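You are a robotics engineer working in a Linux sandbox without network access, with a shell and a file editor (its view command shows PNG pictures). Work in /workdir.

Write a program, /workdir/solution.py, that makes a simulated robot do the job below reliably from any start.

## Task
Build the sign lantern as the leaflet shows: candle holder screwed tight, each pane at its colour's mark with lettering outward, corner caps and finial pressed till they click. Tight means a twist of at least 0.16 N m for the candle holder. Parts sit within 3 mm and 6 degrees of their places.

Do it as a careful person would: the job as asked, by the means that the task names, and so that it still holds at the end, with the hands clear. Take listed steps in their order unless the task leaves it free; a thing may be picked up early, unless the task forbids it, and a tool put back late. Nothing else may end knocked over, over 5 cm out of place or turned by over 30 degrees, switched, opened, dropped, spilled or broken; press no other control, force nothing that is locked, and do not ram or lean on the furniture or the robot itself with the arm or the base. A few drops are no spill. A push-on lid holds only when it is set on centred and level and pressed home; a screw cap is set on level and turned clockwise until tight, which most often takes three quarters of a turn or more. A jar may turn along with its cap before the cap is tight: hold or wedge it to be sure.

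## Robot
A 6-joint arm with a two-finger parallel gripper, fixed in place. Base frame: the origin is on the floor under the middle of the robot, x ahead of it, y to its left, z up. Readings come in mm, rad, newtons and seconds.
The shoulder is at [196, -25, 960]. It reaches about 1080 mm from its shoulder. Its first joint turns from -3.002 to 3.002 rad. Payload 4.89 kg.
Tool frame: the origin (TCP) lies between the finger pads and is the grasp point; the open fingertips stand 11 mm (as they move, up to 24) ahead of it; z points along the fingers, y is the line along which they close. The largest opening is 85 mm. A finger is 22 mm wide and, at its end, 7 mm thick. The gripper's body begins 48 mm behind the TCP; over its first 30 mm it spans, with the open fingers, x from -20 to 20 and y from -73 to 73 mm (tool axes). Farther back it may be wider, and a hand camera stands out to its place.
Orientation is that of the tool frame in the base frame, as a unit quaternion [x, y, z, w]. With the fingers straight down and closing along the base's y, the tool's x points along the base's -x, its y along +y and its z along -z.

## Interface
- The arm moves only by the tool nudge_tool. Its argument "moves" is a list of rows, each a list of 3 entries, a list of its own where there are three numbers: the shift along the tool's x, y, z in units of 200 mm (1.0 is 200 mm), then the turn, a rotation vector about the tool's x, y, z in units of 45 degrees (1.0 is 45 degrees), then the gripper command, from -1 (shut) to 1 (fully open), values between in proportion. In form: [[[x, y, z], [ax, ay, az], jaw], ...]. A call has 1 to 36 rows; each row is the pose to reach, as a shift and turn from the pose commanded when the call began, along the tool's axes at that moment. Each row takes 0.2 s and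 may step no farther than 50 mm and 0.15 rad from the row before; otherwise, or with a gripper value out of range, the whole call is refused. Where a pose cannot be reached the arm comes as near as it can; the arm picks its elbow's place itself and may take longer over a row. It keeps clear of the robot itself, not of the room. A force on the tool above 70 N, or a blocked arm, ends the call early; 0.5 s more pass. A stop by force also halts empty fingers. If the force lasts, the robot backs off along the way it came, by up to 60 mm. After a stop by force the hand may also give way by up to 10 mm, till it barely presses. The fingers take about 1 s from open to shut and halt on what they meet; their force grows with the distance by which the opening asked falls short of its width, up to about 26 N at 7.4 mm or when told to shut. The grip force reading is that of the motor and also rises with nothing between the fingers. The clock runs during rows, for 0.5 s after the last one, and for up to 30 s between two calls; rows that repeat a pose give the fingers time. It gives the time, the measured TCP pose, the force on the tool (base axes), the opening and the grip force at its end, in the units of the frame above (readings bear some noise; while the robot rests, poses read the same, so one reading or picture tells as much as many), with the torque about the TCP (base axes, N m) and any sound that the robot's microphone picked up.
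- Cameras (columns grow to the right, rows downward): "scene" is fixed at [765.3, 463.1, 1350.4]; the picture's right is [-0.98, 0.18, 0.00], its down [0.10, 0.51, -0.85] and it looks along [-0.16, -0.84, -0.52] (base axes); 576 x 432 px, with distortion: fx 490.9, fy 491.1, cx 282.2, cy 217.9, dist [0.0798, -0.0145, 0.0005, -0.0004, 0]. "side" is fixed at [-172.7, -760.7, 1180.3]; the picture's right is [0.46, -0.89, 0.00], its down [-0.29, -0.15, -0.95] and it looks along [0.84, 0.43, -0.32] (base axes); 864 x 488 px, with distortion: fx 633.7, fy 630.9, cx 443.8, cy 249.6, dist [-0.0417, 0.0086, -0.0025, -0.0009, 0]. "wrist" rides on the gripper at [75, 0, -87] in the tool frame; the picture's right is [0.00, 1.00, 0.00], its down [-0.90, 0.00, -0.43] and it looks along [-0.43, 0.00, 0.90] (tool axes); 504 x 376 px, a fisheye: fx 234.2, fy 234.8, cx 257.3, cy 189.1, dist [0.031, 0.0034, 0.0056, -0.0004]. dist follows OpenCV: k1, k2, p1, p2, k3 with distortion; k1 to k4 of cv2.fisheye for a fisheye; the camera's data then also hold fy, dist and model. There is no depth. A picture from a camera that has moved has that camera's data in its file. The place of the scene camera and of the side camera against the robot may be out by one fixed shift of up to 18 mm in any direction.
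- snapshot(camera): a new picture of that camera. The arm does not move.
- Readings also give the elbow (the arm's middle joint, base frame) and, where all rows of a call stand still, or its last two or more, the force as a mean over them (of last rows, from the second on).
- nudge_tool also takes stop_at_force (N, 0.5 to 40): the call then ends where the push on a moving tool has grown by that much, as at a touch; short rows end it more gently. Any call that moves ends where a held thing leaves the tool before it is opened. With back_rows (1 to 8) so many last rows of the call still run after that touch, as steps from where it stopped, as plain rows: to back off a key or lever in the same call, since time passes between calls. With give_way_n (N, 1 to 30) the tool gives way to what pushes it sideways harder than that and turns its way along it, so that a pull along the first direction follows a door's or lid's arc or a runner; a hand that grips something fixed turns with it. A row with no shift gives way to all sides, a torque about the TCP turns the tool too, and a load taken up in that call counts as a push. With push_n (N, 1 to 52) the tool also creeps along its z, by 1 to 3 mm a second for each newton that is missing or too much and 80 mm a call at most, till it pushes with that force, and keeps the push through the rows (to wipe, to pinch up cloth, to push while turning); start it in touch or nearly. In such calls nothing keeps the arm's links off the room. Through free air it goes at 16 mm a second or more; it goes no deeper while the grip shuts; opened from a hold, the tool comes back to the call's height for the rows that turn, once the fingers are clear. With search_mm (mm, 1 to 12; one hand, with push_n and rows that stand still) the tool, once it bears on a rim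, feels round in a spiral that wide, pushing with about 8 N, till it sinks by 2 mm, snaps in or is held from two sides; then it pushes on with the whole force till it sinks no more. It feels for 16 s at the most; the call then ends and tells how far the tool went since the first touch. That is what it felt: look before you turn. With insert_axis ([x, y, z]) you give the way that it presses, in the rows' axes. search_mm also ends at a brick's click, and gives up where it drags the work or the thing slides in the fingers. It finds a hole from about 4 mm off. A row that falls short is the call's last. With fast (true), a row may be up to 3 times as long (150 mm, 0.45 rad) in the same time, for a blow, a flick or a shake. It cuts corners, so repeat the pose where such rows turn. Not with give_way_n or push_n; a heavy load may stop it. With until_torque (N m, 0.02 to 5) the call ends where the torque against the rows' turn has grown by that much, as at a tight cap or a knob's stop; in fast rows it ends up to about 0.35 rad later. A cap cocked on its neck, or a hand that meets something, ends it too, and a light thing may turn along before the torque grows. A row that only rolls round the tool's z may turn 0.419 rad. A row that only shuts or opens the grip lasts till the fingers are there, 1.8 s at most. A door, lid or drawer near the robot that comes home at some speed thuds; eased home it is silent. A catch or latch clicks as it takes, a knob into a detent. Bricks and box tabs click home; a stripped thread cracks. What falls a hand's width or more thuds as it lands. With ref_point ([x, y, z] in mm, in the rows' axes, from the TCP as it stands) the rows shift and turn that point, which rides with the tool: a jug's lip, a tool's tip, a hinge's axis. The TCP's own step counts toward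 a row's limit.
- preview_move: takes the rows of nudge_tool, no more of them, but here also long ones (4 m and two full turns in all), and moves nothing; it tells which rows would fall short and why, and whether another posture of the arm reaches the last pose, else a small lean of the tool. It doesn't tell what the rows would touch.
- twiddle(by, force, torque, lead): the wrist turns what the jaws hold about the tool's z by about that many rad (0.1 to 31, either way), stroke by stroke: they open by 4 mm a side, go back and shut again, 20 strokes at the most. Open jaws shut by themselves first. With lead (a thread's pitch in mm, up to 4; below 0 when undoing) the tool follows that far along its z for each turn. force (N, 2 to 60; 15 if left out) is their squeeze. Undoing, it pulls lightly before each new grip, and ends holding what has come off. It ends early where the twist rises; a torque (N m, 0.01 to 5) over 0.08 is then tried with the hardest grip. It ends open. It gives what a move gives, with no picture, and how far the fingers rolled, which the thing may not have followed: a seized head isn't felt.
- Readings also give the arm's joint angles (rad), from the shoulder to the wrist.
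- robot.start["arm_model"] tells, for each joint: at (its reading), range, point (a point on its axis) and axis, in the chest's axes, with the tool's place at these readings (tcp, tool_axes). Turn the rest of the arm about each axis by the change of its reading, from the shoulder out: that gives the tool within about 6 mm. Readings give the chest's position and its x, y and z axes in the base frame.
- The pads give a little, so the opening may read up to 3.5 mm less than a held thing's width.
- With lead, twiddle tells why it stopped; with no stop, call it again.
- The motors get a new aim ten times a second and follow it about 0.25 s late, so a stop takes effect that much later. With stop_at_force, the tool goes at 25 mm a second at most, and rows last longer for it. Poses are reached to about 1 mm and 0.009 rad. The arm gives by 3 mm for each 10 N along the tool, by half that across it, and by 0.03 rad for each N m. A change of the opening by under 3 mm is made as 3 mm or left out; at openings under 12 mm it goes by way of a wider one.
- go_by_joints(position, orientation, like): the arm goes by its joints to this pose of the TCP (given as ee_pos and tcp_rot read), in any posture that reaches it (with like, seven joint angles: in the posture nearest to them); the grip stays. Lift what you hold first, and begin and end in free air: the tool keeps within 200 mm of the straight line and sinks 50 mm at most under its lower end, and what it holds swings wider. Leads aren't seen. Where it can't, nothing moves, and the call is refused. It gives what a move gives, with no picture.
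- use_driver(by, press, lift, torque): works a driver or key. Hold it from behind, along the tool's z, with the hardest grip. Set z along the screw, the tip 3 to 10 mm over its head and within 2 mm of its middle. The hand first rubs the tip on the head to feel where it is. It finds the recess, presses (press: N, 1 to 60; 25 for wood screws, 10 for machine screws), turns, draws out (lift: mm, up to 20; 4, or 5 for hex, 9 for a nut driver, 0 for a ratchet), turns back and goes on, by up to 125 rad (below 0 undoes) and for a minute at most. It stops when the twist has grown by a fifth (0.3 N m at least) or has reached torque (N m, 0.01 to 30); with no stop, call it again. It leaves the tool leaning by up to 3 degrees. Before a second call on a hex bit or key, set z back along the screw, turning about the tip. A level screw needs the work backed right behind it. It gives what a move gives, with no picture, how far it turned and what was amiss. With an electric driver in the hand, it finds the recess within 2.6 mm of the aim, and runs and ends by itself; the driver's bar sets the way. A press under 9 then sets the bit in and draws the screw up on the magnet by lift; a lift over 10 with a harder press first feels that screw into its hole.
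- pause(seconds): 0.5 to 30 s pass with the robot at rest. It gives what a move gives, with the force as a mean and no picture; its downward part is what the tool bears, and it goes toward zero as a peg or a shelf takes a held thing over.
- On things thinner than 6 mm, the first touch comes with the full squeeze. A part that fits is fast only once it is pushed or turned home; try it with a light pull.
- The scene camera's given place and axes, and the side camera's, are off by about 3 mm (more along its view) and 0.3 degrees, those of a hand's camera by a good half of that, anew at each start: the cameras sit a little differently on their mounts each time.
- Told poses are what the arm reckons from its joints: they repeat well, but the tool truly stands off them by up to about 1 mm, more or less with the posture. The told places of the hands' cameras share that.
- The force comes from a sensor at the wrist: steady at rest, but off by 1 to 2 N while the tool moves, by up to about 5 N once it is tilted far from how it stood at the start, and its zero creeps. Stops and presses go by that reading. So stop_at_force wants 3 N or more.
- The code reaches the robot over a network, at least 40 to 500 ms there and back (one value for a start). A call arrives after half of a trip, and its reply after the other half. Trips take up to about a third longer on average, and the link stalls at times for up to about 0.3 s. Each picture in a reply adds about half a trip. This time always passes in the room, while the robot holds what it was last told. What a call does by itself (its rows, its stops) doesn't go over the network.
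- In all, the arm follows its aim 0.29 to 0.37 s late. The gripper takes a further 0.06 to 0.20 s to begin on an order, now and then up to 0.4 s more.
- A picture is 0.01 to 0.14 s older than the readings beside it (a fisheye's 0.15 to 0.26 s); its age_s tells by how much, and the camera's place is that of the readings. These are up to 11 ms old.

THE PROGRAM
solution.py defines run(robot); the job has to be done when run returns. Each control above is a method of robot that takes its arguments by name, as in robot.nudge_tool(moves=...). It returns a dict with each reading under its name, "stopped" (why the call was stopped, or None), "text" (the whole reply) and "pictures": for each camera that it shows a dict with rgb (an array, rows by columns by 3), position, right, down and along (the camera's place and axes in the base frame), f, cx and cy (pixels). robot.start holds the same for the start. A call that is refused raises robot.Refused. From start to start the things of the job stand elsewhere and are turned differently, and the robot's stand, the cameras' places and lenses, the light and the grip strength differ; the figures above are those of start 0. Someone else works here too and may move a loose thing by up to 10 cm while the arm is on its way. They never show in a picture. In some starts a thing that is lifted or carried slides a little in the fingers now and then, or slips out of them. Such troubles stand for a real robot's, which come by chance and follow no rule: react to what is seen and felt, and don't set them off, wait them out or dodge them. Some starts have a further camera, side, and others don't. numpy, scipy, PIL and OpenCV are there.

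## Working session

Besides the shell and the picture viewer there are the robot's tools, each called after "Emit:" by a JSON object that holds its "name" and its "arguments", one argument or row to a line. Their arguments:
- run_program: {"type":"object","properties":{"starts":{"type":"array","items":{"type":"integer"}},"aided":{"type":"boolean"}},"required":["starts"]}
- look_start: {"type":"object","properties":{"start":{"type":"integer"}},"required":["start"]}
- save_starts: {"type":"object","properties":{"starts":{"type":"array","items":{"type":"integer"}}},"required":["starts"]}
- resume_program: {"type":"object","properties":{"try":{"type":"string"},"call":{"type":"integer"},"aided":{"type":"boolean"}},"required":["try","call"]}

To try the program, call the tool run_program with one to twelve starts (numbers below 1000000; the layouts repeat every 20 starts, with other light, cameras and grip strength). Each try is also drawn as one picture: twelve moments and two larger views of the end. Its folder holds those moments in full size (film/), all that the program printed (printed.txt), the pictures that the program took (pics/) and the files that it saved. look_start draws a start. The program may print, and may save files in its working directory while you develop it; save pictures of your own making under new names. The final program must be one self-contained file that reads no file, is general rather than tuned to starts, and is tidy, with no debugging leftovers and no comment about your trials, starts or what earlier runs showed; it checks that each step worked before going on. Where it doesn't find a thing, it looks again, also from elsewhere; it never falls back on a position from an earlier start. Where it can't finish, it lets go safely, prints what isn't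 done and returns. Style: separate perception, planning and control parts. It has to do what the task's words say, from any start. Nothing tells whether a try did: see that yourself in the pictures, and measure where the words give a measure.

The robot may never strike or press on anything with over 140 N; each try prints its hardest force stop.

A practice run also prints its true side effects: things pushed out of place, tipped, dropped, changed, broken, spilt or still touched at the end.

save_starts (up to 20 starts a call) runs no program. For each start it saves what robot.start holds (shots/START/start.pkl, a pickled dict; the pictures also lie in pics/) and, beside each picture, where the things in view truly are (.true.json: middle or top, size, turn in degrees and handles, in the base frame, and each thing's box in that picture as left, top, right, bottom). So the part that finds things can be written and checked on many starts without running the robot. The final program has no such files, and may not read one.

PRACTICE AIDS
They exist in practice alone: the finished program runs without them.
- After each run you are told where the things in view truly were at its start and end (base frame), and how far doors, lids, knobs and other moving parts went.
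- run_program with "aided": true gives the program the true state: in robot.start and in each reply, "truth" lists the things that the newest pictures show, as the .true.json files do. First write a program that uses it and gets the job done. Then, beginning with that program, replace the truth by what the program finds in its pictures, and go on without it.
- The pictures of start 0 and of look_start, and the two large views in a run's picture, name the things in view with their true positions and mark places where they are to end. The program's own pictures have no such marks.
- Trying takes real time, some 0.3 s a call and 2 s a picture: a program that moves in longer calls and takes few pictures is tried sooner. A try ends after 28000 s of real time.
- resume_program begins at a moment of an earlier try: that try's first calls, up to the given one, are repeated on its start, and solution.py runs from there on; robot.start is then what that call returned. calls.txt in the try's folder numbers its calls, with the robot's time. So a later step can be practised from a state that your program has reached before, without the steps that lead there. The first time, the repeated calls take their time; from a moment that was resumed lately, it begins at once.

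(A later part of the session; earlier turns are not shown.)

```bash
cd /workdir && cat dev/src/10_geometry.py dev/src/20_parts.py
```

```text
import copy
import functools
import itertools

import cv2
import numpy as np
from scipy.spatial import ConvexHull
from scipy.spatial.transform import Rotation


class Trouble(Exception):
    """A step did not work out as it should."""


# ======================================================================================
# Geometry (lengths in mm, angles in degrees unless a name says otherwise)
# ======================================================================================

X, Y, Z = np.eye(3)


def turn(axis, degrees):
    return Rotation.from_rotvec(np.radians(degrees) * np.asarray(axis, float)).as_matrix()


def rotation_vector(matrix):
    return np.degrees(Rotation.from_matrix(matrix).as_rotvec())


def unit(v):
    return v / (np.linalg.norm(v, axis=-1, keepdims=True) + 1e-12)


def wrap(angle, period=360.0):
    return (angle + period / 2) % period - period / 2


def heading(v):
    return float(np.degrees(np.arctan2(v[1], v[0])))


class Pose:
    """A rigid placement: position p and rotation matrix R."""

    def __init__(self, p=(0, 0, 0), R=None):
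        self.p = np.array(p, float)
        R = np.eye(3) if R is None else np.array(R, float)
        self.R = 1.5 * R - 0.5 * R @ R.T @ R        # keeps rounding errors from piling up

    @staticmethod
    def upright(p, yaw=0.0):
        return Pose(p, turn(Z, yaw))

    def __matmul__(self, other):
        if isinstance(other, Pose):
            return Pose(self.R @ other.p + self.p, self.R @ other.R)
        return np.asarray(other, float) @ self.R.T + self.p

    def inverse(self):
        return Pose(-self.R.T @ self.p, self.R.T)

    def shifted(self, shift):
        return Pose(self.p + shift, self.R)

    def raised(self, height):
        return self.shifted(Z * height)

    def at_height(self, z):
        return Pose([self.p[0], self.p[1], z], self.R)

    def stepped(self, step):
        """This pose after a shift and a turn (six numbers) along its own axes."""
        return self @ Pose(step[:3], turn(step[3:], 1.0))

    def towards(self, other, share):
        swing = rotation_vector(self.R.T @ other.R)
        return Pose(self.p + share * (other.p - self.p), self.R @ turn(swing, share))

    @property
    def yaw(self):
        return heading(self.R[:, 0])

    @property
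    def tilt(self):
        return float(np.degrees(np.arccos(np.clip(self.R[2, 2], -1, 1))))


class Convex:
    """A convex piece of a part: it hides what lies behind it and shows its outline."""

    def __init__(self, vertices, creases=True, shown=True):
        hull = ConvexHull(vertices)
        self.centre = hull.points[hull.vertices].mean(0)
        self.radius = np.linalg.norm(hull.points - self.centre, axis=1).max()
        self.planes = np.unique(hull.equations.round(6), axis=0)
        self.creases, self.shown = creases, shown
        normals, ends, faces = hull.equations[:, :3], [], []
        for i, (corners, others) in enumerate(zip(hull.simplices, hull.neighbors)):
            for k, j in enumerate(others):
                if i < j and normals[i] @ normals[j] < 0.99999:
                    ends.append(hull.points[np.delete(corners, k)])
                    faces.append(normals[[i, j]])
        self.ends, self.faces = np.array(ends), np.array(faces)

    def distances(self, points):
        """How far points lie outside this piece, at the least."""
        return (points @ self.planes[:, :3].T + self.planes[:, 3]).max(1)

    def skin(self, spacing):
        """Points all over the piece."""
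        corners = self.ends.reshape(-1, 3)
        axes = [np.linspace(low, high, int((high - low) / spacing) + 2)
                for low, high in zip(corners.min(0), corners.max(0))]
        grid = np.stack(np.meshgrid(*axes), -1).reshape(-1, 3)
        return np.vstack([np.unique(corners, axis=0), grid[np.abs(self.distances(grid) + 0.4 * spacing) < 0.5 * spacing]])

    def edges_seen_from(self, eye):
        facing = np.einsum("nkc,nc->nk", self.faces, unit(eye - self.ends.mean(1)))
        outline = (facing[:, 0] > 0) != (facing[:, 1] > 0)
        sharp = (self.faces[:, 0] * self.faces[:, 1]).sum(1) < 0.8
        crease = sharp & (facing.min(1) > 0.15) & self.creases
        return self.ends[(outline | crease) & self.shown]

    def hides(self, eye, points, margin=-0.15):
        """Which points lie in or behind this piece, grown by margin, as seen from eye."""
        start = self.planes[:, :3] @ eye + self.planes[:, 3] - margin
        slope = (points - eye) @ self.planes[:, :3].T
        slope[np.abs(slope) < 1e-9] = 1e-9
        reach = -start / slope
        enter = np.where(slope < 0, reach, 0.0).max(1)
        leave = np.where(slope > 0, reach, 1.0).min(1)
        return enter < leave


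def box(x, y, z, **style):
    return Convex(list(itertools.product(x, y, z)), **style)


def circle(radius, z, centre=(0, 0), corners=40):
    a = np.linspace(0, 2 * np.pi, corners, endpoint=False)
    return np.stack([centre[0] + radius * np.cos(a), centre[1] + radius * np.sin(a), np.full(corners, z)], 1)


def rectangle(half_x, half_y, z, centre=(0, 0)):
    return np.array([[centre[0] + sx * half_x, centre[1] + sy * half_y, z]
                     for sx, sy in ((1, 1), (-1, 1), (-1, -1), (1, -1))], float)


def turned(profile, centre=(0, 0), **style):
    """A convex piece of revolution from (radius, height) pairs."""
    corners = 40 if max(r for r, _ in profile) > 6 else 20
    return Convex(np.vstack([circle(r, z, centre, corners) for r, z in profile]), **style)


def fourfold(points):
    return [points @ turn(Z, 90 * k).T for k in range(4)]


class Shape:
    """A part's look: convex pieces, and closed lines that are drawn on top faces."""

    def __init__(self, pieces, lines=(), spacing=2.0):
        self.pieces, self.spacing = pieces, spacing
        self.lines = [np.stack([loop, np.roll(loop, -1, 0)], 1) for loop in lines]

    def skin(self):
        return np.vstack([piece.skin(8.0) for piece in self.pieces])

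    @property
    def height(self):
        return self.skin[:, 2].max()

    def edges(self, eye):
        """Points on the edges that show from eye (in the part's frame), and their directions."""
        ends = np.concatenate([piece.edges_seen_from(eye) for piece in self.pieces] + self.lines)
        span = ends[:, 1] - ends[:, 0]
        length = np.linalg.norm(span, axis=1)
        counts = np.maximum(1, np.round(length / self.spacing)).astype(int)
        which = np.repeat(np.arange(len(ends)), counts)
        share = (np.concatenate([np.arange(n) for n in counts]) + 0.5) / counts[which]
        points = ends[which, 0] + span[which] * share[:, None]
        shows = ~self.hides(eye, points)
        return points[shows], unit(span[which])[shows]

    def hides(self, eye, points, margin=-0.15):
        hidden = np.zeros(len(points), bool)
        rays = unit(points - eye)
        for piece in self.pieces:
            near = np.linalg.norm(np.cross(rays, piece.centre - eye), axis=1) < piece.radius + abs(margin)
            near &= ~hidden
            if near.any():
                hidden[near] = piece.hides(eye, points[near], margin)
        return hidden


def clearance(points, obstacles, enough=25.0):
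    """How far points keep from (shape, pose) pairs."""
    least = enough
    for shape, pose in obstacles:
        local = pose.inverse() @ points
        for piece in shape.pieces:
            near = local[np.linalg.norm(local - piece.centre, axis=1) < piece.radius + least]
            if len(near):
                least = min(least, piece.distances(near).min())
    return least


# ======================================================================================
# The kit and the hand. A part's origin is the middle of the face on which it rests.
# ======================================================================================

BASE_HEIGHT, TRAY_FLOOR = 28.0, 4.0
CORNER, MARK = 55.0, 66.6
POST_LENGTH, TENON, PIN = 110.0, 15.0, 20.0
PANE_HEIGHT, FRAME_THICKNESS = 108.0, 10.0


def dome(radius, centre, start=0):
    return [(radius * np.cos(a), centre + radius * np.sin(a)) for a in np.radians(np.arange(start, 90, 17))]


BASE = Shape([box((-75, 75), (-75, 75), (-20, 0), shown=False)],
             fourfold(rectangle(5.43, 5.43, 0.0, (CORNER, CORNER)))
             + fourfold(rectangle(6.73, 32.24, 0.5, (MARK, 0))), spacing=3.0)
HOLDER = Shape([turned([(15, 0), (15, 11.5)], shown=False), turned([(22.5, 11.3), (22.5, 22.9)])],
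               [circle(20.3, 22.9), circle(8.9, 26), circle(11, 26)], spacing=3.0)
CANDLE = Shape([turned([(7.9, 0), (7.9, 49), (7.2, 50)], creases=False)], [circle(7.2, 50)])
CHIMNEY = Shape([turned([(19, 0), (19, 72)])], [circle(16.6, 72)], spacing=3.0)
POST_QUARTER = np.vstack([rectangle(3.5, 3.5, 0, (5.5, 5.5)), rectangle(3.5, 3.5, 105, (5.5, 5.5)),
                          rectangle(2.5, 2.5, POST_LENGTH, (6.5, 6.5))])
POST = Shape([Convex(quarter) for quarter in fourfold(POST_QUARTER)]
             + [box((-4, 4), (-4, 4), (0, POST_LENGTH), shown=False), box((-5, 5), (-5, 5), (-TENON, 0), shown=False),
                turned([(3.75, 110), (3.75, 128), (2.2, 130)], creases=False)], spacing=4.0)
POST_PIN = Shape([turned([(3.75, 120), (3.75, 128), (2.2, 130)], creases=False)], spacing=1.0)
PANE = Shape([box((-50, 50), (-1.5, 1.5), (0, PANE_HEIGHT))], spacing=3.0)
FRAME = Shape([box((-70, 70), (-70, 70), (0, 10), creases=False)],
              [rectangle(38, 38, 10)] + fourfold(circle(4.75, 10, (CORNER, CORNER), 16)), spacing=4.0)
CAP = Shape([turned([(8.3, 0), (8.3, 10.5)] + dome(8, 11, 17), creases=False)])
ROOF = Shape([Convex(np.vstack([rectangle(43, 43, 8.5), rectangle(43, 43, 11), rectangle(12, 12, 39)]),
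                     creases=False),
              turned([(10.1, 39), (10.1, 53)]), turned([(3.7, 53), (3.7, 61.5), (2.3, 63)], creases=False)],
             spacing=3.0)
FINIAL = Shape([turned([(9.9, 0), (9.9, 10)], creases=False), turned(dome(12.5, 17.7, -34), creases=False)])

# Hue (middle, half width), least saturation, and range of brightness.
COLOURS = {
    "brass": (52, 20, 0.35, (35, 256)), "red": (357, 13, 0.42, (45, 256)), "jade": (155, 12, 0.30, (40, 256)),
    "wood": (17, 13, 0.20, (18, 200)), "teal": (180, 13, 0.22, (35, 256)), "green": (145, 18, 0.38, (45, 256)),
    "yellow": (55, 11, 0.55, (70, 256)), "orange": (24, 9, 0.66, (110, 256)), "blue": (215, 14, 0.45, (50, 256)),
}
PANE_COLOURS = ("yellow", "blue", "orange", "green")


class Kind:
    """A kind of loose part, and what tells it from afar.

    Each sign is a colour, a ring that has it and a ring that has not; a ring is (height, inner, outer radius).
    """

    def __init__(self, name, shape, signs, least=0.6, count=1, rest=0.0, symmetry=None):
        self.name, self.shape, self.signs, self.count = name, shape, signs, count
        self.least = least            # how well a place has to show the signs, from 0 to 1
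        self.rest = rest              # height of its origin over the tray's floor
        self.symmetry = symmetry      # turn after which it looks the same; None for round parts


KINDS = {kind.name: kind for kind in [
    Kind("top frame", FRAME, [("wood", (10, 55, 67), (10, 0, 30)), ("wood", (10, 55, 67), (10, 102, 110))],
         rest=8.0, symmetry=90),
    Kind("roof", ROOF, [("red", (14, 26, 38), (14, 64, 72))], symmetry=90),
    *[Kind(f"{colour} pane", PANE, [(colour, (h, 0, 3), (120, 0, 3)) for h in (85, 102)], least=0.45, symmetry=180)
      for colour in PANE_COLOURS],
    Kind("candle holder", HOLDER, [("brass", (20, 0, 20), (20, 28, 34))], least=0.55),
    Kind("finial", FINIAL, [("jade", (18, 0, 10), (18, 18, 24))], least=0.5),
    Kind("candle", CANDLE, [("red", (h, 0, 6), (h, 13, 19)) for h in (10, 28, 46)], least=0.4),
    Kind("corner cap", CAP, [("brass", (11, 0, 6), (11, 14, 20))], count=4),
    Kind("post", POST, [("wood", (h, 0, 7), (h, 17, 23)) for h in (20, 50, 80, 104)],
         least=0.3, count=4, rest=16.0, symmetry=90),
    Kind("chimney", CHIMNEY, [("glass", (72, 16.5, 19), (72, 21.5, 25)), ("glass", (72, 16.5, 19), (72, 10, 14))],
         least=0.25),
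]}

CAMERA_IN_TOOL = Pose([75, 0, -87], np.array([[0, 1, 0], [-0.90226, 0, -0.43119], [-0.43119, 0, 0.90226]]).T)


def fingertip_lead(opening):
    """How far the fingertips stand ahead of the TCP."""
    return float(np.interp(opening, [0, 15, 30, 45, 60, 85], [23.7, 24.3, 23.7, 21.6, 18.7, 11.0]))


@functools.lru_cache(maxsize=None)
def hand_shape(opening):
    """The fingers and the gripper's body, in the tool frame."""
    tip, gap = fingertip_lead(opening), opening / 2
    pieces = [box((-21, 21), (-45, 45), (-80, -54))]
    for s in (-1, 1):
        pad = [(x, s * y, z) for x in (-11, 11) for y, z in
               ((gap, tip), (gap + 7.5, tip), (gap + 14, tip - 22), (gap + 14, tip - 40), (gap, tip - 40))]
        link = [(x, s * y, z) for x in (-19, 19) for y, z in
                ((gap + 1, tip - 38), (gap + 16, tip - 35), (gap + 32, tip - 46), (62 + 0.3 * gap, -72), (8, -75))]
        pieces += [Convex(pad), Convex(link)]
    return Shape(pieces)


WRIST = Shape([box((35, 100), (-25, 25), (-125, -70)), turned([(42, -78), (48, -120), (48, -220)])])
```

```bash
cd /workdir && cat dev/src/30_perception.py
```

```text
# ======================================================================================
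# Perception
# ======================================================================================


class Lens:
    """Maps between camera coordinates and pixels."""

    def __init__(self, picture):
        self.focal = np.array([picture["f"], picture.get("fy", picture["f"])])
        self.centre = np.array([picture["cx"], picture["cy"]])
        self.dist = np.array(picture.get("dist", np.zeros(5)), float)
        self.fisheye = picture.get("model") == "fisheye"

    def _bend(self, angle):
        if self.fisheye:
            return angle * np.polyval([*self.dist[3::-1], 1.0], angle ** 2)
        slope = np.tan(np.minimum(angle, 0.9))
        return slope * np.polyval([self.dist[1], self.dist[0], 1.0], slope ** 2)

    def pixels(self, points):
        off = np.hypot(points[..., 0], points[..., 1]) + 1e-9
        scale = self._bend(np.arctan2(off, points[..., 2])) / off
        return points[..., :2] * scale[..., None] * self.focal + self.centre

    def rays(self, pixels):
        flat = (np.asarray(pixels, float) - self.centre) / self.focal
        angles = np.linspace(0, 1.5 if self.fisheye else 0.89, 600)
        angle = np.interp(np.linalg.norm(flat, axis=-1), self._bend(angles), angles)[..., None]
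        return np.concatenate([unit(flat) * np.sin(angle), np.cos(angle)], -1)


def told_camera_pose(picture):
    u, _, v = np.linalg.svd(np.array([picture["right"], picture["down"], picture["along"]], float).T)
    return Pose(picture["position"], u @ v)


def sample(image, pixels):
    flat = pixels.reshape(-1, 2).astype(np.float32)
    width = 4096
    padded = np.pad(flat, ((0, -len(flat) % width), (0, 0))).reshape(-1, width, 2)
    values = cv2.remap(image, padded, None, cv2.INTER_LINEAR, borderMode=cv2.BORDER_REPLICATE)
    return values.reshape(-1, *image.shape[2:])[:len(flat)].reshape(pixels.shape[:-1] + image.shape[2:])


def colour_map(image, name):
    """For each pixel, how well it has the named colour, from 0 to 1."""
    if name == "glass":
        pale = np.log(image.min(2) + 20)
        return np.clip(3 * (pale - cv2.medianBlur(pale, 5)) + 2 * (pale - cv2.blur(pale, (11, 11))), 0, 1)
    middle, width, least, (dark, bright) = COLOURS[name]
    hue, saturation, value = cv2.split(cv2.cvtColor(image, cv2.COLOR_RGB2HSV))
    margins = [(width - np.abs(wrap(hue - middle))) / 5, (saturation - least) / 0.12,
               (value - dark) / 20, (bright + 10 - value) / 20]
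    return np.clip(0.5 + np.min(margins, 0), 0, 1).astype(np.float32)


class View:
    """A picture of the hand camera, with the tool's pose and the camera's place on the tool."""

    def __init__(self, picture, tool, mount, opening):
        self.image = picture["rgb"].astype(np.float32)
        self.lens = Lens(picture)
        self.tool, self.mount = tool, mount
        self.hand = hand_shape(round(opening))
        self._colours = {}

    @property
    def camera(self):
        return self.tool @ self.mount

    def riding(self):
        """The same picture, with places counted in the tool frame."""
        view = copy.copy(self)
        view.tool = Pose()
        return view

    def project(self, points):
        return self.lens.pixels(self.camera.inverse() @ points)

    def rays(self, pixels):
        return self.lens.rays(pixels) @ self.camera.R.T

    def colour(self, name):
        if name not in self._colours:
            self._colours[name] = colour_map(self.image, name)
        return self._colours[name]

    def open_area(self):
        """1 for pixels that show the room, 0 for the hand and the picture's dark corners."""
        height, width = self.image.shape[:2]
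        pixels = np.stack(np.meshgrid(np.arange(2, width, 4), np.arange(2, height, 4)), -1).astype(float)
        far = self.camera.p + 400 * self.rays(pixels.reshape(-1, 2))
        return cv2.resize(self.shows(far).reshape(pixels.shape[:2]).astype(np.float32), (width, height))

    def in_picture(self, pixels, border=5):
        height, width = self.image.shape[:2]
        inside = ((pixels > border) & (pixels < np.array([width, height]) - 1 - border)).all(-1)
        return inside & (np.linalg.norm(pixels - self.lens.centre, axis=-1) < 1.12 * self.lens.focal[0])

    def shows(self, points, others=()):
        """Which points are in the picture, hidden by neither the hand nor the other (shape, pose) pairs."""
        shows = self.in_picture(self.project(points))
        for shape, pose in [(self.hand, self.tool), *others]:
            back = pose.inverse()
            shows &= ~shape.hides(back @ self.camera.p, back @ points, margin=1.0 if shape is self.hand else 0.3)
        return shows


class EdgeTrace:
    """The edges of a shape in one view, and where the picture has edges near them."""

    STEP, LEAST = 0.25, 9.0

    def __init__(self, view, shape, pose, others=()):
        points, tangents = shape.edges(pose.inverse() @ view.camera.p)
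        shows = view.shows(pose @ points, others)
        self.view, self.points, self.tangents = view, points[shows], tangents[shows]
        self.pixels = view.project(pose @ self.points)
        self.along = unit(view.project(pose @ (self.points + 0.1 * self.tangents)) - self.pixels)
        self.across = self.along[:, ::-1] * [-1, 1]

    def contrast(self, reach):
        """Offsets across the edges, and the step in colour at each of them for each point."""
        offsets = np.arange(-reach - 1, reach + 1.01, self.STEP)
        line = self.pixels[:, None] + self.across[:, None] * offsets[:, None]
        colours = sum(sample(self.view.image, line + self.along[:, None] * s) for s in (-0.8, 0, 0.8)) / 3
        step = np.linalg.norm(colours[:, 8:] - colours[:, :-8], axis=2)
        light = np.linalg.norm(colours[:, 8:] + colours[:, :-8], axis=2) / 2
        return offsets[4:-4], step * np.sqrt(200 / (light + 60))

    def match(self, reach):
        """Finds for each point the nearest clear edge within reach pixels."""
        offsets, step = self.contrast(reach + 1)
        peak = np.zeros(step.shape, bool)
        peak[:, 1:-1] = (step[:, 1:-1] >= step[:, :-2]) & (step[:, 1:-1] > step[:, 2:])
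        peak &= (step > self.LEAST) & (np.abs(offsets) <= reach)
        merit = peak * np.sqrt(step) * np.exp(-0.5 * (offsets / (0.6 * reach)) ** 2)
        best = merit.argmax(1)
        height = step[np.arange(len(step)), best]
        weights = np.clip(step - 0.7 * height[:, None], 0, None) * (np.abs(offsets - offsets[best, None]) <= 1.0)
        shift = (weights * offsets).sum(1) / (weights.sum(1) + 1e-9)
        self.targets = self.pixels + self.across * shift[:, None]
        self.weights = peak.any(1) * np.minimum(1.0, height / 35.0)

    def misses(self, pose):
        return ((self.view.project(pose @ self.points) - self.targets) * self.across).sum(1)


def robust_solve(misses, weights, spreads, start, softness):
    """Gauss-Newton steps on misses(x) in pixels; spreads tell how far x may lie from zero."""
    x, free = np.array(start, float), np.flatnonzero(spreads)
    stiffness = np.diag(1.0 / np.asarray(spreads, float)[free] ** 2)
    now = misses(x)
    slopes = np.stack([(misses(x + 0.02 * np.eye(len(x))[i]) - now) / 0.02 for i in free], 1)
    for _ in range(5):
        trust = weights / (1 + (now / softness) ** 2) / 0.6 ** 2
        normal = slopes.T @ (slopes * trust[:, None]) + stiffness
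        x[free] -= np.linalg.solve(normal, slopes.T @ (trust * now) + stiffness @ x[free])
        now = misses(x)
    return x, now


class Fit:
    """A pose found from pictures; support is the share of the expected edges that were seen."""

    def __init__(self, pose, support, count):
        self.pose, self.support, self.count = pose, support, count


ON_TABLE = (20, 20, 0, 0, 0, 20)
SLIDING = (0, 0, 10, 0, 0, 0)


def fit_shape(shape, guess, views, spreads, others=(), reaches=(3.0, 2.0, 1.5, 1.2), pivot=None):
    """Moves a shape until its edges lie on those of the pictures; spreads are along the pivot's axes."""
    pivot = pivot or guess
    offset, step = pivot.inverse() @ guess, np.zeros(6)
    for reach in reaches:
        traces = [EdgeTrace(view, shape, pivot.stepped(step) @ offset, others) for view in views]
        traces = [trace for trace in traces if len(trace.points)]
        if not traces:
            return Fit(guess, 0.0, 0)
        for trace in traces:
            trace.match(reach)
        weights = np.concatenate([trace.weights for trace in traces])

        def misses(x):
            pose = pivot.stepped(x) @ offset
            return np.concatenate([trace.misses(pose) for trace in traces])

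        step, left = robust_solve(misses, weights, spreads, step, softness=0.3 * reach)
    support = np.mean(np.minimum(1, 2 * weights) * (np.abs(left) < 0.8))
    return Fit(pivot.stepped(step) @ offset, float(support), len(left))


def calibrate(base, views):
    """Finds the camera's place on the tool, and the base's pose, from views of the base."""
    x = np.zeros(12)
    spreads = (3, 3, 3, 0.4, 0.4, 0.4, 20, 20, 20, 0, 0, 20)

    def apply(values):
        for view in views:
            view.mount = CAMERA_IN_TOOL.stepped(values[:6])
        return base.stepped(values[6:])

    for reach in (7.0, 4.0, 2.0, 1.5):
        pose = apply(x)
        traces = [EdgeTrace(view, BASE, pose) for view in views]
        for trace in traces:
            trace.match(reach)
        weights = np.concatenate([trace.weights for trace in traces])

        def misses(values):
            moved = apply(values)
            return np.concatenate([trace.misses(moved) for trace in traces])

        x, left = robust_solve(misses, weights, spreads, x, softness=0.3 * reach)
    pose = apply(x)
    seen = np.split((weights > 0) & (np.abs(left) < 0.8), np.cumsum([len(trace.points) for trace in traces])[:-1])
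    return views[0].mount, Fit(pose, min(share.mean() for share in seen), len(left))


def edge_merits(shape, pose, pivot, trials, views, others=(), level_share=None):
    """For each trial step of the pivot, how much contrast lies on the shape's edges.

    level_share is the part of the merit that goes to the edges that lie level in the pictures.
    """
    reach, offset = 30, pivot.inverse() @ pose
    merits, level = [np.zeros((0, len(trials)))], [np.zeros(0)]
    for view in views:
        trace = EdgeTrace(view, shape, pose, others)
        if len(trace.points):
            trace.targets = trace.pixels
            slopes = np.stack([trace.misses(pivot.stepped(0.1 * move) @ offset) / 0.1 for move in np.eye(6)], 1)
            _, step = trace.contrast(reach)
            columns = np.clip(np.round((slopes @ trials.T + reach) / trace.STEP).astype(int), 0, step.shape[1] - 1)
            merits.append(np.take_along_axis(np.sqrt(np.minimum(step, 70)), columns, 1))
            level.append(trace.along[:, 0] ** 4)
    level = np.concatenate(level)
    weights = np.ones(len(level))
    if level_share:
        weights = level_share * level / (level.sum() + 1e-6) + (1 - level_share) * weights / max(len(level), 1)
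    return weights @ np.vstack(merits) / (weights.sum() + 1e-6)


def align(shape, guess, views, span, yaws=(0.0,), twists=(0.0,), leans=(0.0,), others=()):
    """Tries level shifts of up to span mm, turns and leans, for the pose with the most contrast on its edges."""
    shifts = np.linspace(-span, span, 2 * min(8, int(span / 0.5)) + 1)
    trials = np.array(list(itertools.product(shifts, shifts, [0], leans, [0], twists)))
    found = []
    for yaw in yaws:
        pose = Pose.upright(guess.p, guess.yaw + yaw)
        merits = edge_merits(shape, pose, pose, trials, views, others)
        found.append((merits.max(), pose.stepped(trials[merits.argmax()])))
    return max(found, key=lambda item: item[0])[1]


def fit_held(shape, hold, views, farthest, turns):
    """Where a part sits in the tool frame if it has slid down and turned about its own axes by up to turns.

    Also gives by how much the pictures speak for that pose rather than for hold.
    """
    views = [view.riding() for view in views]
    pads = Pose([0, 0, 10], hold.R)

    def best(pose, spans, steps):
        trials = np.array(list(itertools.product(
            *[step * np.arange(-int(span / step), int(span / step) + 1) for span, step in zip(spans, steps)])))
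        merits = edge_merits(shape, pose, pads, trials, views, level_share=0.6)
        merits -= 0.02 * np.abs(trials[:, [0, 3, 4, 5]]).sum(1)
        return merits.max(), pads.stepped(trials[merits.argmax()]) @ pads.inverse() @ pose

    fine, coarse = (0.25, 1, 0.25, 0.25, 0.25, 0.25), (0.75, 1, 0.5, 1.0, 0.5 if shape is POST else 1.0, 1.0)
    staying, _ = best(hold, (0.5, 0, 1.5, 0, 0.5, 0), fine)
    found = [best(hold.stepped([0, 0, -slide, 0, 0, 0]), (turns[1] / 4, 0, 1.5, *turns), coarse)
             for slide in np.arange(-6, farthest, 3.0)]
    _, pose = max(found, key=lambda item: item[0])
    moved, pose = best(pose, (0.5 * bool(turns[1]), 0, 1.0, *np.minimum(turns, 0.75)), fine)
    return pose, moved - staying


class TopMap:
    """Level slices through the room around a place, coloured from several views."""

    def __init__(self, views, centre, half_size, cell=1.5):
        self.views, self.cell = views, cell
        steps = np.arange(-half_size, half_size + cell, cell)
        self.places = np.stack(np.meshgrid(centre[0] + steps, centre[1] + steps), -1)

    def slice(self, colour, z):
        points = np.concatenate([self.places, np.full(self.places.shape[:2] + (1,), z)], -1)
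        total, weight = 0.0, 0.02
        for view in self.views:
            pixels = view.project(points)
            seen = sample(view.open_area, pixels) * (300 / np.linalg.norm(points - view.camera.p, axis=-1)) ** 2
            total, weight = total + seen * sample(view.colour(colour), pixels), weight + seen
        return (total / weight).astype(np.float32)

    def ring_mean(self, colour, z, ring):
        height, inner, outer = ring
        n = int(np.ceil(outer / self.cell))
        r = self.cell * np.hypot(*np.mgrid[-n:n + 1, -n:n + 1])
        kernel = ((r >= inner) & (r <= outer)).astype(np.float32)
        return cv2.filter2D(self.slice(colour, z + height), -1, kernel / kernel.sum())

    def likeness(self, kind, z):
        scores = [self.ring_mean(colour, z, inside) - self.ring_mean(colour, z, outside)
                  for colour, inside, outside in kind.signs]
        return (np.mean(scores, 0) + np.min(scores, 0)) / 2

    def streaks(self, score):
        """The mean of a score along the best line of a pane's length through each place, and that line's heading."""
        n, means = int(48 / self.cell), []
        headings = np.arange(0, 180, 4)
        for yaw in headings:
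            kernel = np.zeros((2 * n + 1, 2 * n + 1), np.float32)
            end = np.round(n * turn(Z, yaw)[:2, 0]).astype(int)
            cv2.line(kernel, tuple(map(int, n - end)), tuple(map(int, n + end)), 1.0)
            means.append(cv2.filter2D(score, -1, kernel / kernel.sum()))
        return np.max(means, 0), headings[np.argmax(means, 0)]

    def candidates(self, kind, z, count):
        """The likeliest places of upright parts of a kind, as (likeness, pose)."""
        score = self.likeness(kind, z)
        score, yaws = self.streaks(score) if kind.shape is PANE else (score, np.zeros(score.shape))
        found = []
        while len(found) < count and score.max() > kind.least:
            at = np.unravel_index(score.argmax(), score.shape)
            found.append((float(score[at]), Pose.upright([*self.places[at], z], yaws[at])))
            score[np.linalg.norm(self.places - self.places[at], axis=-1) < 25] = -1
        return found


def refit(kind, guess, views, span=0.0, any_yaw=False, others=()):
    """The pose of a part that stands within span mm of the guess; a pane may lean a little in its clips."""
    if span:
        yaws = np.arange(0, 90, 5.0) if any_yaw and kind.symmetry == 90 else (0.0,)
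        twists = (-2.0, -1.0, 0.0, 1.0, 2.0) if kind.symmetry else (0.0,)
        leans = np.linspace(-1.5, 1.5, 7) if kind.shape is PANE else (0.0,)
        guess = align(kind.shape, guess, views, span, yaws, twists, leans, others)
    spreads = (20, 20, 0, 2 * (kind.shape is PANE), 0, 20 * bool(kind.symmetry))
    return fit_shape(kind.shape, guess, views, spreads, others, reaches=(2.0, 1.5, 1.2))


def find_parts(kind, tops, floor, count, others):
    """The poses of up to count upright parts of a kind, where none of the other (shape, pose) pairs stands."""
    found = []
    for top in tops if count else ():
        for likeness, guess in top.candidates(kind, floor + kind.rest, kind.count + 3):
            fit = refit(kind, guess, top.views, span=8.0, any_yaw=kind.shape is not POST)
            if kind.shape is FRAME and rails_run_along_x(fit.pose, top.views):
                fit.pose = fit.pose @ Pose(R=turn(Z, 90))
            if fit.support > 0.25:
                found.append((likeness * fit.support, fit.pose))
    poses = []
    for _, pose in sorted(found, key=lambda item: -item[0]):
        if clearance(pose.at_height(floor + 14).p[None], others + [(kind.shape, p) for p in poses]) > 5:
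            poses.append(pose)
    return poses[:count]


def on_tray_or_table(kind, pose, views):
    """The pose of a part that was found at the trays' height, but may stand beside them."""
    free = fit_shape(kind.shape, pose, views, (20, 20, 10, 0, 0, 20 * bool(kind.symmetry)))
    if pose.p[2] - free.pose.p[2] < 0.6 * TRAY_FLOOR:
        return pose
    return refit(kind, free.pose.at_height(pose.p[2] - TRAY_FLOOR), views).pose


def lettering_contrast(pane, view):
    """How much the brightness varies in the middle of the face of a pane that the view shows."""
    x, z = np.meshgrid(np.arange(-36, 36, 1.0), np.arange(56, 82, 1.0))
    face = np.log(sample(view.image, view.project(pane @ np.stack([x, 0 * x, z], -1))).mean(2) + 10)
    return float(np.std(cv2.blur(face, (3, 3)) - cv2.blur(face, (21, 1))))


def lettered_side(pane, views):
    """The way that a pane's lettering faces, from views of one or both of its faces."""
    sides = {np.sign(off): lettering_contrast(pane, view) for view in views
             for off in [(pane.inverse() @ view.camera.p)[1]] if abs(off) > 35}
    unseen = 0.06       # between the contrast of a plain face and that of a lettered one
    return pane.R[:, 1] * (1 if sides.get(1, unseen) > sides.get(-1, unseen) else -1)


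def rails_run_along_x(frame, views):
    """Whether the pale rails that show in the top frame's window run along its x."""
    rails = np.array([[x, y, 0.0] for x in range(-16, 17, 4) for y in (-25, 25)])
    paleness = [np.mean([sample(view.image, view.project(frame @ points)).min(1).mean() for view in views])
                for points in fourfold(rails)[:2]]
    return paleness[0] > paleness[1]


def find_base(view):
    """Finds the base by its marks in a view from above; None if it does not show."""
    def blobs(colour):
        mask = (view.colour(colour) * view.open_area > 0.5).astype(np.uint8)
        _, _, stats, centres = cv2.connectedComponentsWithStats(mask)
        areas = stats[1:, cv2.CC_STAT_AREA]
        rays = view.rays(centres[1:][(areas > 25) & (areas < 6000)])
        return [ray / -ray[2] for ray in rays if ray[2] < -0.5]

    guesses = []
    for trio in itertools.product(*(blobs(colour) for colour in ("blue", "green", "yellow"))):
        for k in range(3):
            a, b, c = trio[k:] + trio[:k]
            middle, span = (a + b) / 2, np.linalg.norm(a - b)
            depth = 2 * MARK / max(span, 1e-6)
            arm = (c - middle) * depth
            error = abs(np.linalg.norm(arm) - MARK) + abs(arm @ unit(a - b))
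            if error < 12 and 100 < depth < 700:
                guesses.append((error, Pose.upright(view.camera.p + depth * middle, heading(a - b))))
    fits = [fit_shape(BASE, pose, [view], (20, 20, 20, 0, 0, 20), reaches=(4, 3, 2, 1.5))
            for _, pose in sorted(guesses, key=lambda guess: guess[0])[:6]]
    fits = [fit for fit in fits if fit.support > 0.6 and fit.count > 120]
    return max(fits, key=lambda fit: fit.support).pose if fits else None


def read_marks(base, views):
    """For each pane colour, the side of the base (0 to 3, in quarter turns from its x) that bears its mark."""
    likeness = np.zeros((4, 4))
    for side, points in enumerate(fourfold(np.array([[MARK, y, 0.5] for y in range(-26, 27, 4)]))):
        for view in views:
            pixels = view.project(base @ points)[view.shows(base @ points)]
            if len(pixels):
                likeness[side] += [sample(view.colour(colour), pixels).sum() for colour in PANE_COLOURS]
    sides = max(itertools.permutations(range(4)), key=lambda order: likeness[list(order), range(4)].sum())
    return dict(zip(PANE_COLOURS, sides))


def find_trays(views, centre, table_z):
    """The middles of the large teal areas on the table."""
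    top = TopMap(views, centre, 650, cell=5.0)
    mask = cv2.morphologyEx((top.slice("teal", table_z) > 0.5).astype(np.uint8), cv2.MORPH_CLOSE, np.ones((3, 3)))
    count, labels, stats, _ = cv2.connectedComponentsWithStats(mask)
    areas = [(stats[i, cv2.CC_STAT_AREA] * top.cell ** 2, i) for i in range(1, count)]
    return [np.array([*cv2.minAreaRect(top.places[labels == i].astype(np.float32))[0], table_z])
            for area, i in sorted(areas, reverse=True)[:3] if area > 15000]
```

```bash
cd /workdir && cat dev/src/35_planning.py
```

```text
# ======================================================================================
# Planning
# ======================================================================================

BARRED = 100.0      # the cost of a pose that the arm cannot take
LIFT = 50.0         # how far a part is raised before it is carried off
WORK_HEIGHT = 800.0     # about the height of a work table
LOOKOUT = 1090.0    # a height of the hand that is clear of all that stands on one


def tool_rotation(facing, lean=0.0):
    """Fingers down, the camera's side towards the heading facing; lean swings the tips away from that side."""
    return turn(Z, facing) @ turn(X, 180) @ turn(Y, -lean)


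def facing_of(tool):
    return heading(tool.R[:, 1]) + 90.0


def viewpoint(target, distance, facing, lean=0.0):
    """The tool's pose from which the hand camera sees a place from that far."""
    R = tool_rotation(facing, lean)
    return Pose(target - R @ (CAMERA_IN_TOOL.p + distance * (turn(Y, -8) @ Z)), R)


def variants(pose, period):
    return [pose @ Pose(R=turn(Z, yaw)) for yaw in range(0, 360, period)]


def hand_points(opening):
    return np.vstack([hand_shape(round(opening)).skin, WRIST.skin])


class Reach:
    """What the arm's length and its last joint allow."""

    ARM, WRIST_OFFSET, SIDE_OFFSET, HAND = 817.0, 100.0, 134.0, 242.0

    def __init__(self, shoulder):
        self.shoulder = np.array(shoulder, float)
        self.axis = self.shoulder * [1, 1, 0]

    def _wrist(self, tool):
        """The place of the wrist, and the normal of the plane in which the arm bends."""
        wrist = tool.p - self.HAND * tool.R[:, 2]
        out = max(np.linalg.norm((wrist - self.axis)[:2]), 200.0)
        return wrist, turn(Z, self.bearing(wrist) - np.degrees(np.arcsin(self.SIDE_OFFSET / out)))[:, 1]

    def spare(self, tool):
        """By how much the arm could stretch farther."""
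        wrist, normal = self._wrist(tool)
        forearm_end = wrist - self.SIDE_OFFSET * normal - self.WRIST_OFFSET * unit(np.cross(tool.R[:, 2], normal))
        return self.ARM - np.linalg.norm(forearm_end - self.shoulder)

    def wrist_roll(self, tool):
        """How far the tool is turned from the middle of the last joint's range."""
        across = tool.R.T @ self._wrist(tool)[1]
        return float(np.degrees(np.arctan2(-across[0], across[1])))

    def allows(self, tool):
        return abs(self.wrist_roll(tool)) < 166 and self.spare(tool.raised(LIFT)) > 8

    def drawn_in(self, tool, spare=8.0):
        """The pose, drawn towards the robot as far as it takes to reach it."""
        while self.spare(tool) < spare:
            tool = tool.shifted(-2 * unit((tool.p - self.axis) * [1, 1, 0]))
        return tool

    def bearing(self, p):
        """The heading from the arm's first joint to a place."""
        return heading(p - self.axis)

    def easy_facing(self, p):
        return self.bearing(p) + 180.0

    def swing(self, start, end):
        """The turn about the vertical from one pose to another that keeps the last joint within its range."""
        return wrap(self.bearing(end.p) - self.bearing(start.p)) + self.wrist_roll(end) - self.wrist_roll(start)

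    def between(self, start, end, shares):
        swing = self.swing(start, end)
        unswung = Pose(end.p, turn(Z, -swing) @ end.R)
        poses = [start.towards(unswung, share) for share in shares]
        return [Pose(pose.p, turn(Z, swing * share) @ pose.R) for share, pose in zip(shares, poses)]


class Grip:
    """How a kind of part is taken: the TCP in the part's frame, and the width there.

    The tool stands upright if it can; the leans serve for parts that are too far away for that.
    """

    def __init__(self, height, width, aside=0.0, spare=18.0, leans=(0, 10, 18, 26)):
        self.point, self.width, self.leans = np.array([0.0, aside, height]), width, leans
        self.opening = width + spare

    def tool(self, part_pose, lean):
        return part_pose @ Pose(self.point + 11 * np.sin(np.radians(abs(lean))) * Z, tool_rotation(0.0, lean))


GRIPS = {HOLDER: Grip(27, 44.6, leans=(0,)), CANDLE: Grip(42, 16), CHIMNEY: Grip(50, 38),
         POST: Grip(88, 18, leans=(0, 8, 14, 20, 26, 32, 40, 48)),
         PANE: Grip(95, 3, spare=13, leans=(0, 10, -10, 18, -18, 26, -26, 34, -34)),
         FRAME: Grip(19, 32, aside=54), CAP: Grip(26.5, 16.8), ROOF: Grip(64.7, 20), FINIAL: Grip(27, 24.8)}


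class Part:
    """A part of the kit, and where it was last seen."""

    def __init__(self, kind, pose):
        self.kind, self.shape, self.pose = kind, kind.shape, pose
        self.grip, self.lean = GRIPS[kind.shape], 0
        self.period = kind.symmetry or 15       # the turn from one way of fitting it to the next
        self.seat = None                        # its pose on the base, once it is fitted
        self.front = None                       # which way a pane's lettering faces

    @property
    def upright(self):
        """Its pose once the fingers have set it straight."""
        pads = Z * (self.grip.point[2] - 12)
        return Pose.upright(self.pose @ pads - pads, self.pose.yaw)

    @property
    def grasp(self):
        return self.grip.tool(self.upright, self.lean)

    def ways(self):
        """Its pose, counted in all the ways that it can be taken."""
        return variants(self.pose, 180 if self.shape is FRAME else self.period)

    def hold_in(self, tool):
        """Its pose in the frame of a tool whose fingers have closed on it and so lined it up."""
        meant, seen = self.grip.tool(Pose(), self.lean).inverse(), tool.inverse() @ self.upright
        R = turn(rotation_vector(seen.R @ meant.R.T) * [0, 1, self.shape is ROOF], 1.0) @ meant.R
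        return Pose((seen @ self.grip.point) * [1, 0, 1] - R @ self.grip.point, R)

    def play(self, knocked):
        """How far it can slide down in the fingers, and turn there about each of its axes."""
        overlap = min(42.0, self.shape.height - self.grip.point[2] + fingertip_lead(self.grip.width))
        if self.shape in (FRAME, ROOF):
            return overlap, (8, 5, 0) if self.shape is FRAME else (0, 6, 10)
        return overlap, (0, 14 if self.lean else 4 * (knocked and self.shape is not PANE), 0)


class Seat:
    """Where a part goes, in the frame of the base or of a fitted part, the anchor.

    mouth is the height over the seat at which the part can first touch something, rim the last at which it can
    be caught. A part that stops well under the rim is home, and has only slid a little in the fingers.
    """

    def __init__(self, pose, mouth, rim=None, anchor=None):
        self.pose, self.mouth, self.anchor = pose, mouth, anchor
        self.slack = np.clip((rim or mouth) - 5, 3, 30)


class Kit:
    """What is known of the kit: where the base and the parts stand, and what the fingers hold."""

    def __init__(self):
        self.base, self.marks, self.trays, self.parts = None, None, [], []
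        self.held, self.hold = None, None       # the part in the fingers, and its pose in the tool frame

    @property
    def floor(self):
        """The height of the trays' floors."""
        return self.base.p[2] - BASE_HEIGHT + TRAY_FLOOR

    def named(self, name):
        return [part for part in self.parts if part.kind.name == name]

    def loose(self, name):
        return [part for part in self.named(name) if not part.seat]

    def fitted(self, name):
        return [part for part in self.named(name) if part.seat]

    def pose_of(self, part):
        """Where a part stands; None is the base."""
        if part is None:
            return self.base
        return self.base @ part.seat if part.seat else part.pose

    def things(self, but=None, opaque=False):
        """(shape, pose) of the parts that stand about."""
        return [(part.shape, self.pose_of(part)) for part in self.parts
                if part not in (but, self.held) and not (opaque and part.shape is CHIMNEY)]

    def obstacles(self, but=None):
        return self.things(but) + [(BASE, self.base)]


class Planner:
    """Chooses grasps, seats and ways."""

    def __init__(self, kit, reach):
        self.kit, self.reach = kit, reach

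    def cost(self, part, pose):
        """How awkward it is to have the hand on a part in a pose: close to things, or with the wrist turned far."""
        tool = part.grip.tool(pose, part.lean)
        if not self.reach.allows(tool):
            return BARRED
        roll = wrap(facing_of(tool) - self.reach.easy_facing(tool.p))
        room = clearance(tool @ hand_points(part.grip.opening), self.kit.obstacles(but=part), enough=15.0)
        return (roll / 45) ** 2 + (15 - room) + 20 * (room < 2)

    def choose_grasp(self, part, seat_for=None):
        """Sets the way and the lean for taking a part; seat_for tells the seat, where that hangs on the way."""
        ways = part.ways()
        for part.lean in part.grip.leans:
            costs = [self.cost(part, way) + (self.cost(part, self.kit.base @ seat_for(way)) if seat_for else 0)
                     for way in ways]
            if min(costs) < BARRED:
                part.pose = ways[np.argmin(costs)]
                return
        raise Trouble(f"the {part.kind.name} is out of reach")

    def choose_seat(self, part, seat):
        """The handiest of the ways in which a part can stand on a seat."""
        origin = self.kit.pose_of(seat.anchor)
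        return min(variants(seat.pose, part.period), key=lambda way: self.cost(part, origin @ way))

    def riding_points(self, opening):
        """Points on the hand and on what it holds, with room for that to slide down."""
        kit = self.kit
        held = [kit.hold @ (kit.held.shape.skin - slide * Z) for slide in (0, 28) if kit.held]
        return np.vstack([hand_points(opening), *held])

    def lifted_clear(self, tool, opening):
        """The pose, raised until the hand keeps clear of all things, and within reach."""
        points, obstacles = self.riding_points(opening), self.kit.obstacles()
        while clearance(self.reach.drawn_in(tool) @ points, obstacles) < 10:
            tool = tool.raised(8)
        return self.reach.drawn_in(tool)

    def route(self, start, goal, opening):
        """The stops of a way that passes above all things."""
        points, obstacles = self.riding_points(opening), self.kit.obstacles()
        angle = np.linalg.norm(rotation_vector(start.R.T @ goal.R))
        count = int(np.linalg.norm(goal.p - start.p) / 30 + angle / 15) + 2
        z = max(start.p[2], goal.p[2])
        for pose in self.reach.between(start, goal, np.linspace(0, 1, count + 1)[1:-1]):
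            while clearance(pose.at_height(z) @ points, obstacles) < 10:
                z += 8
        return self.reach.drawn_in(start.at_height(z)), self.reach.drawn_in(goal.at_height(z)), goal
```

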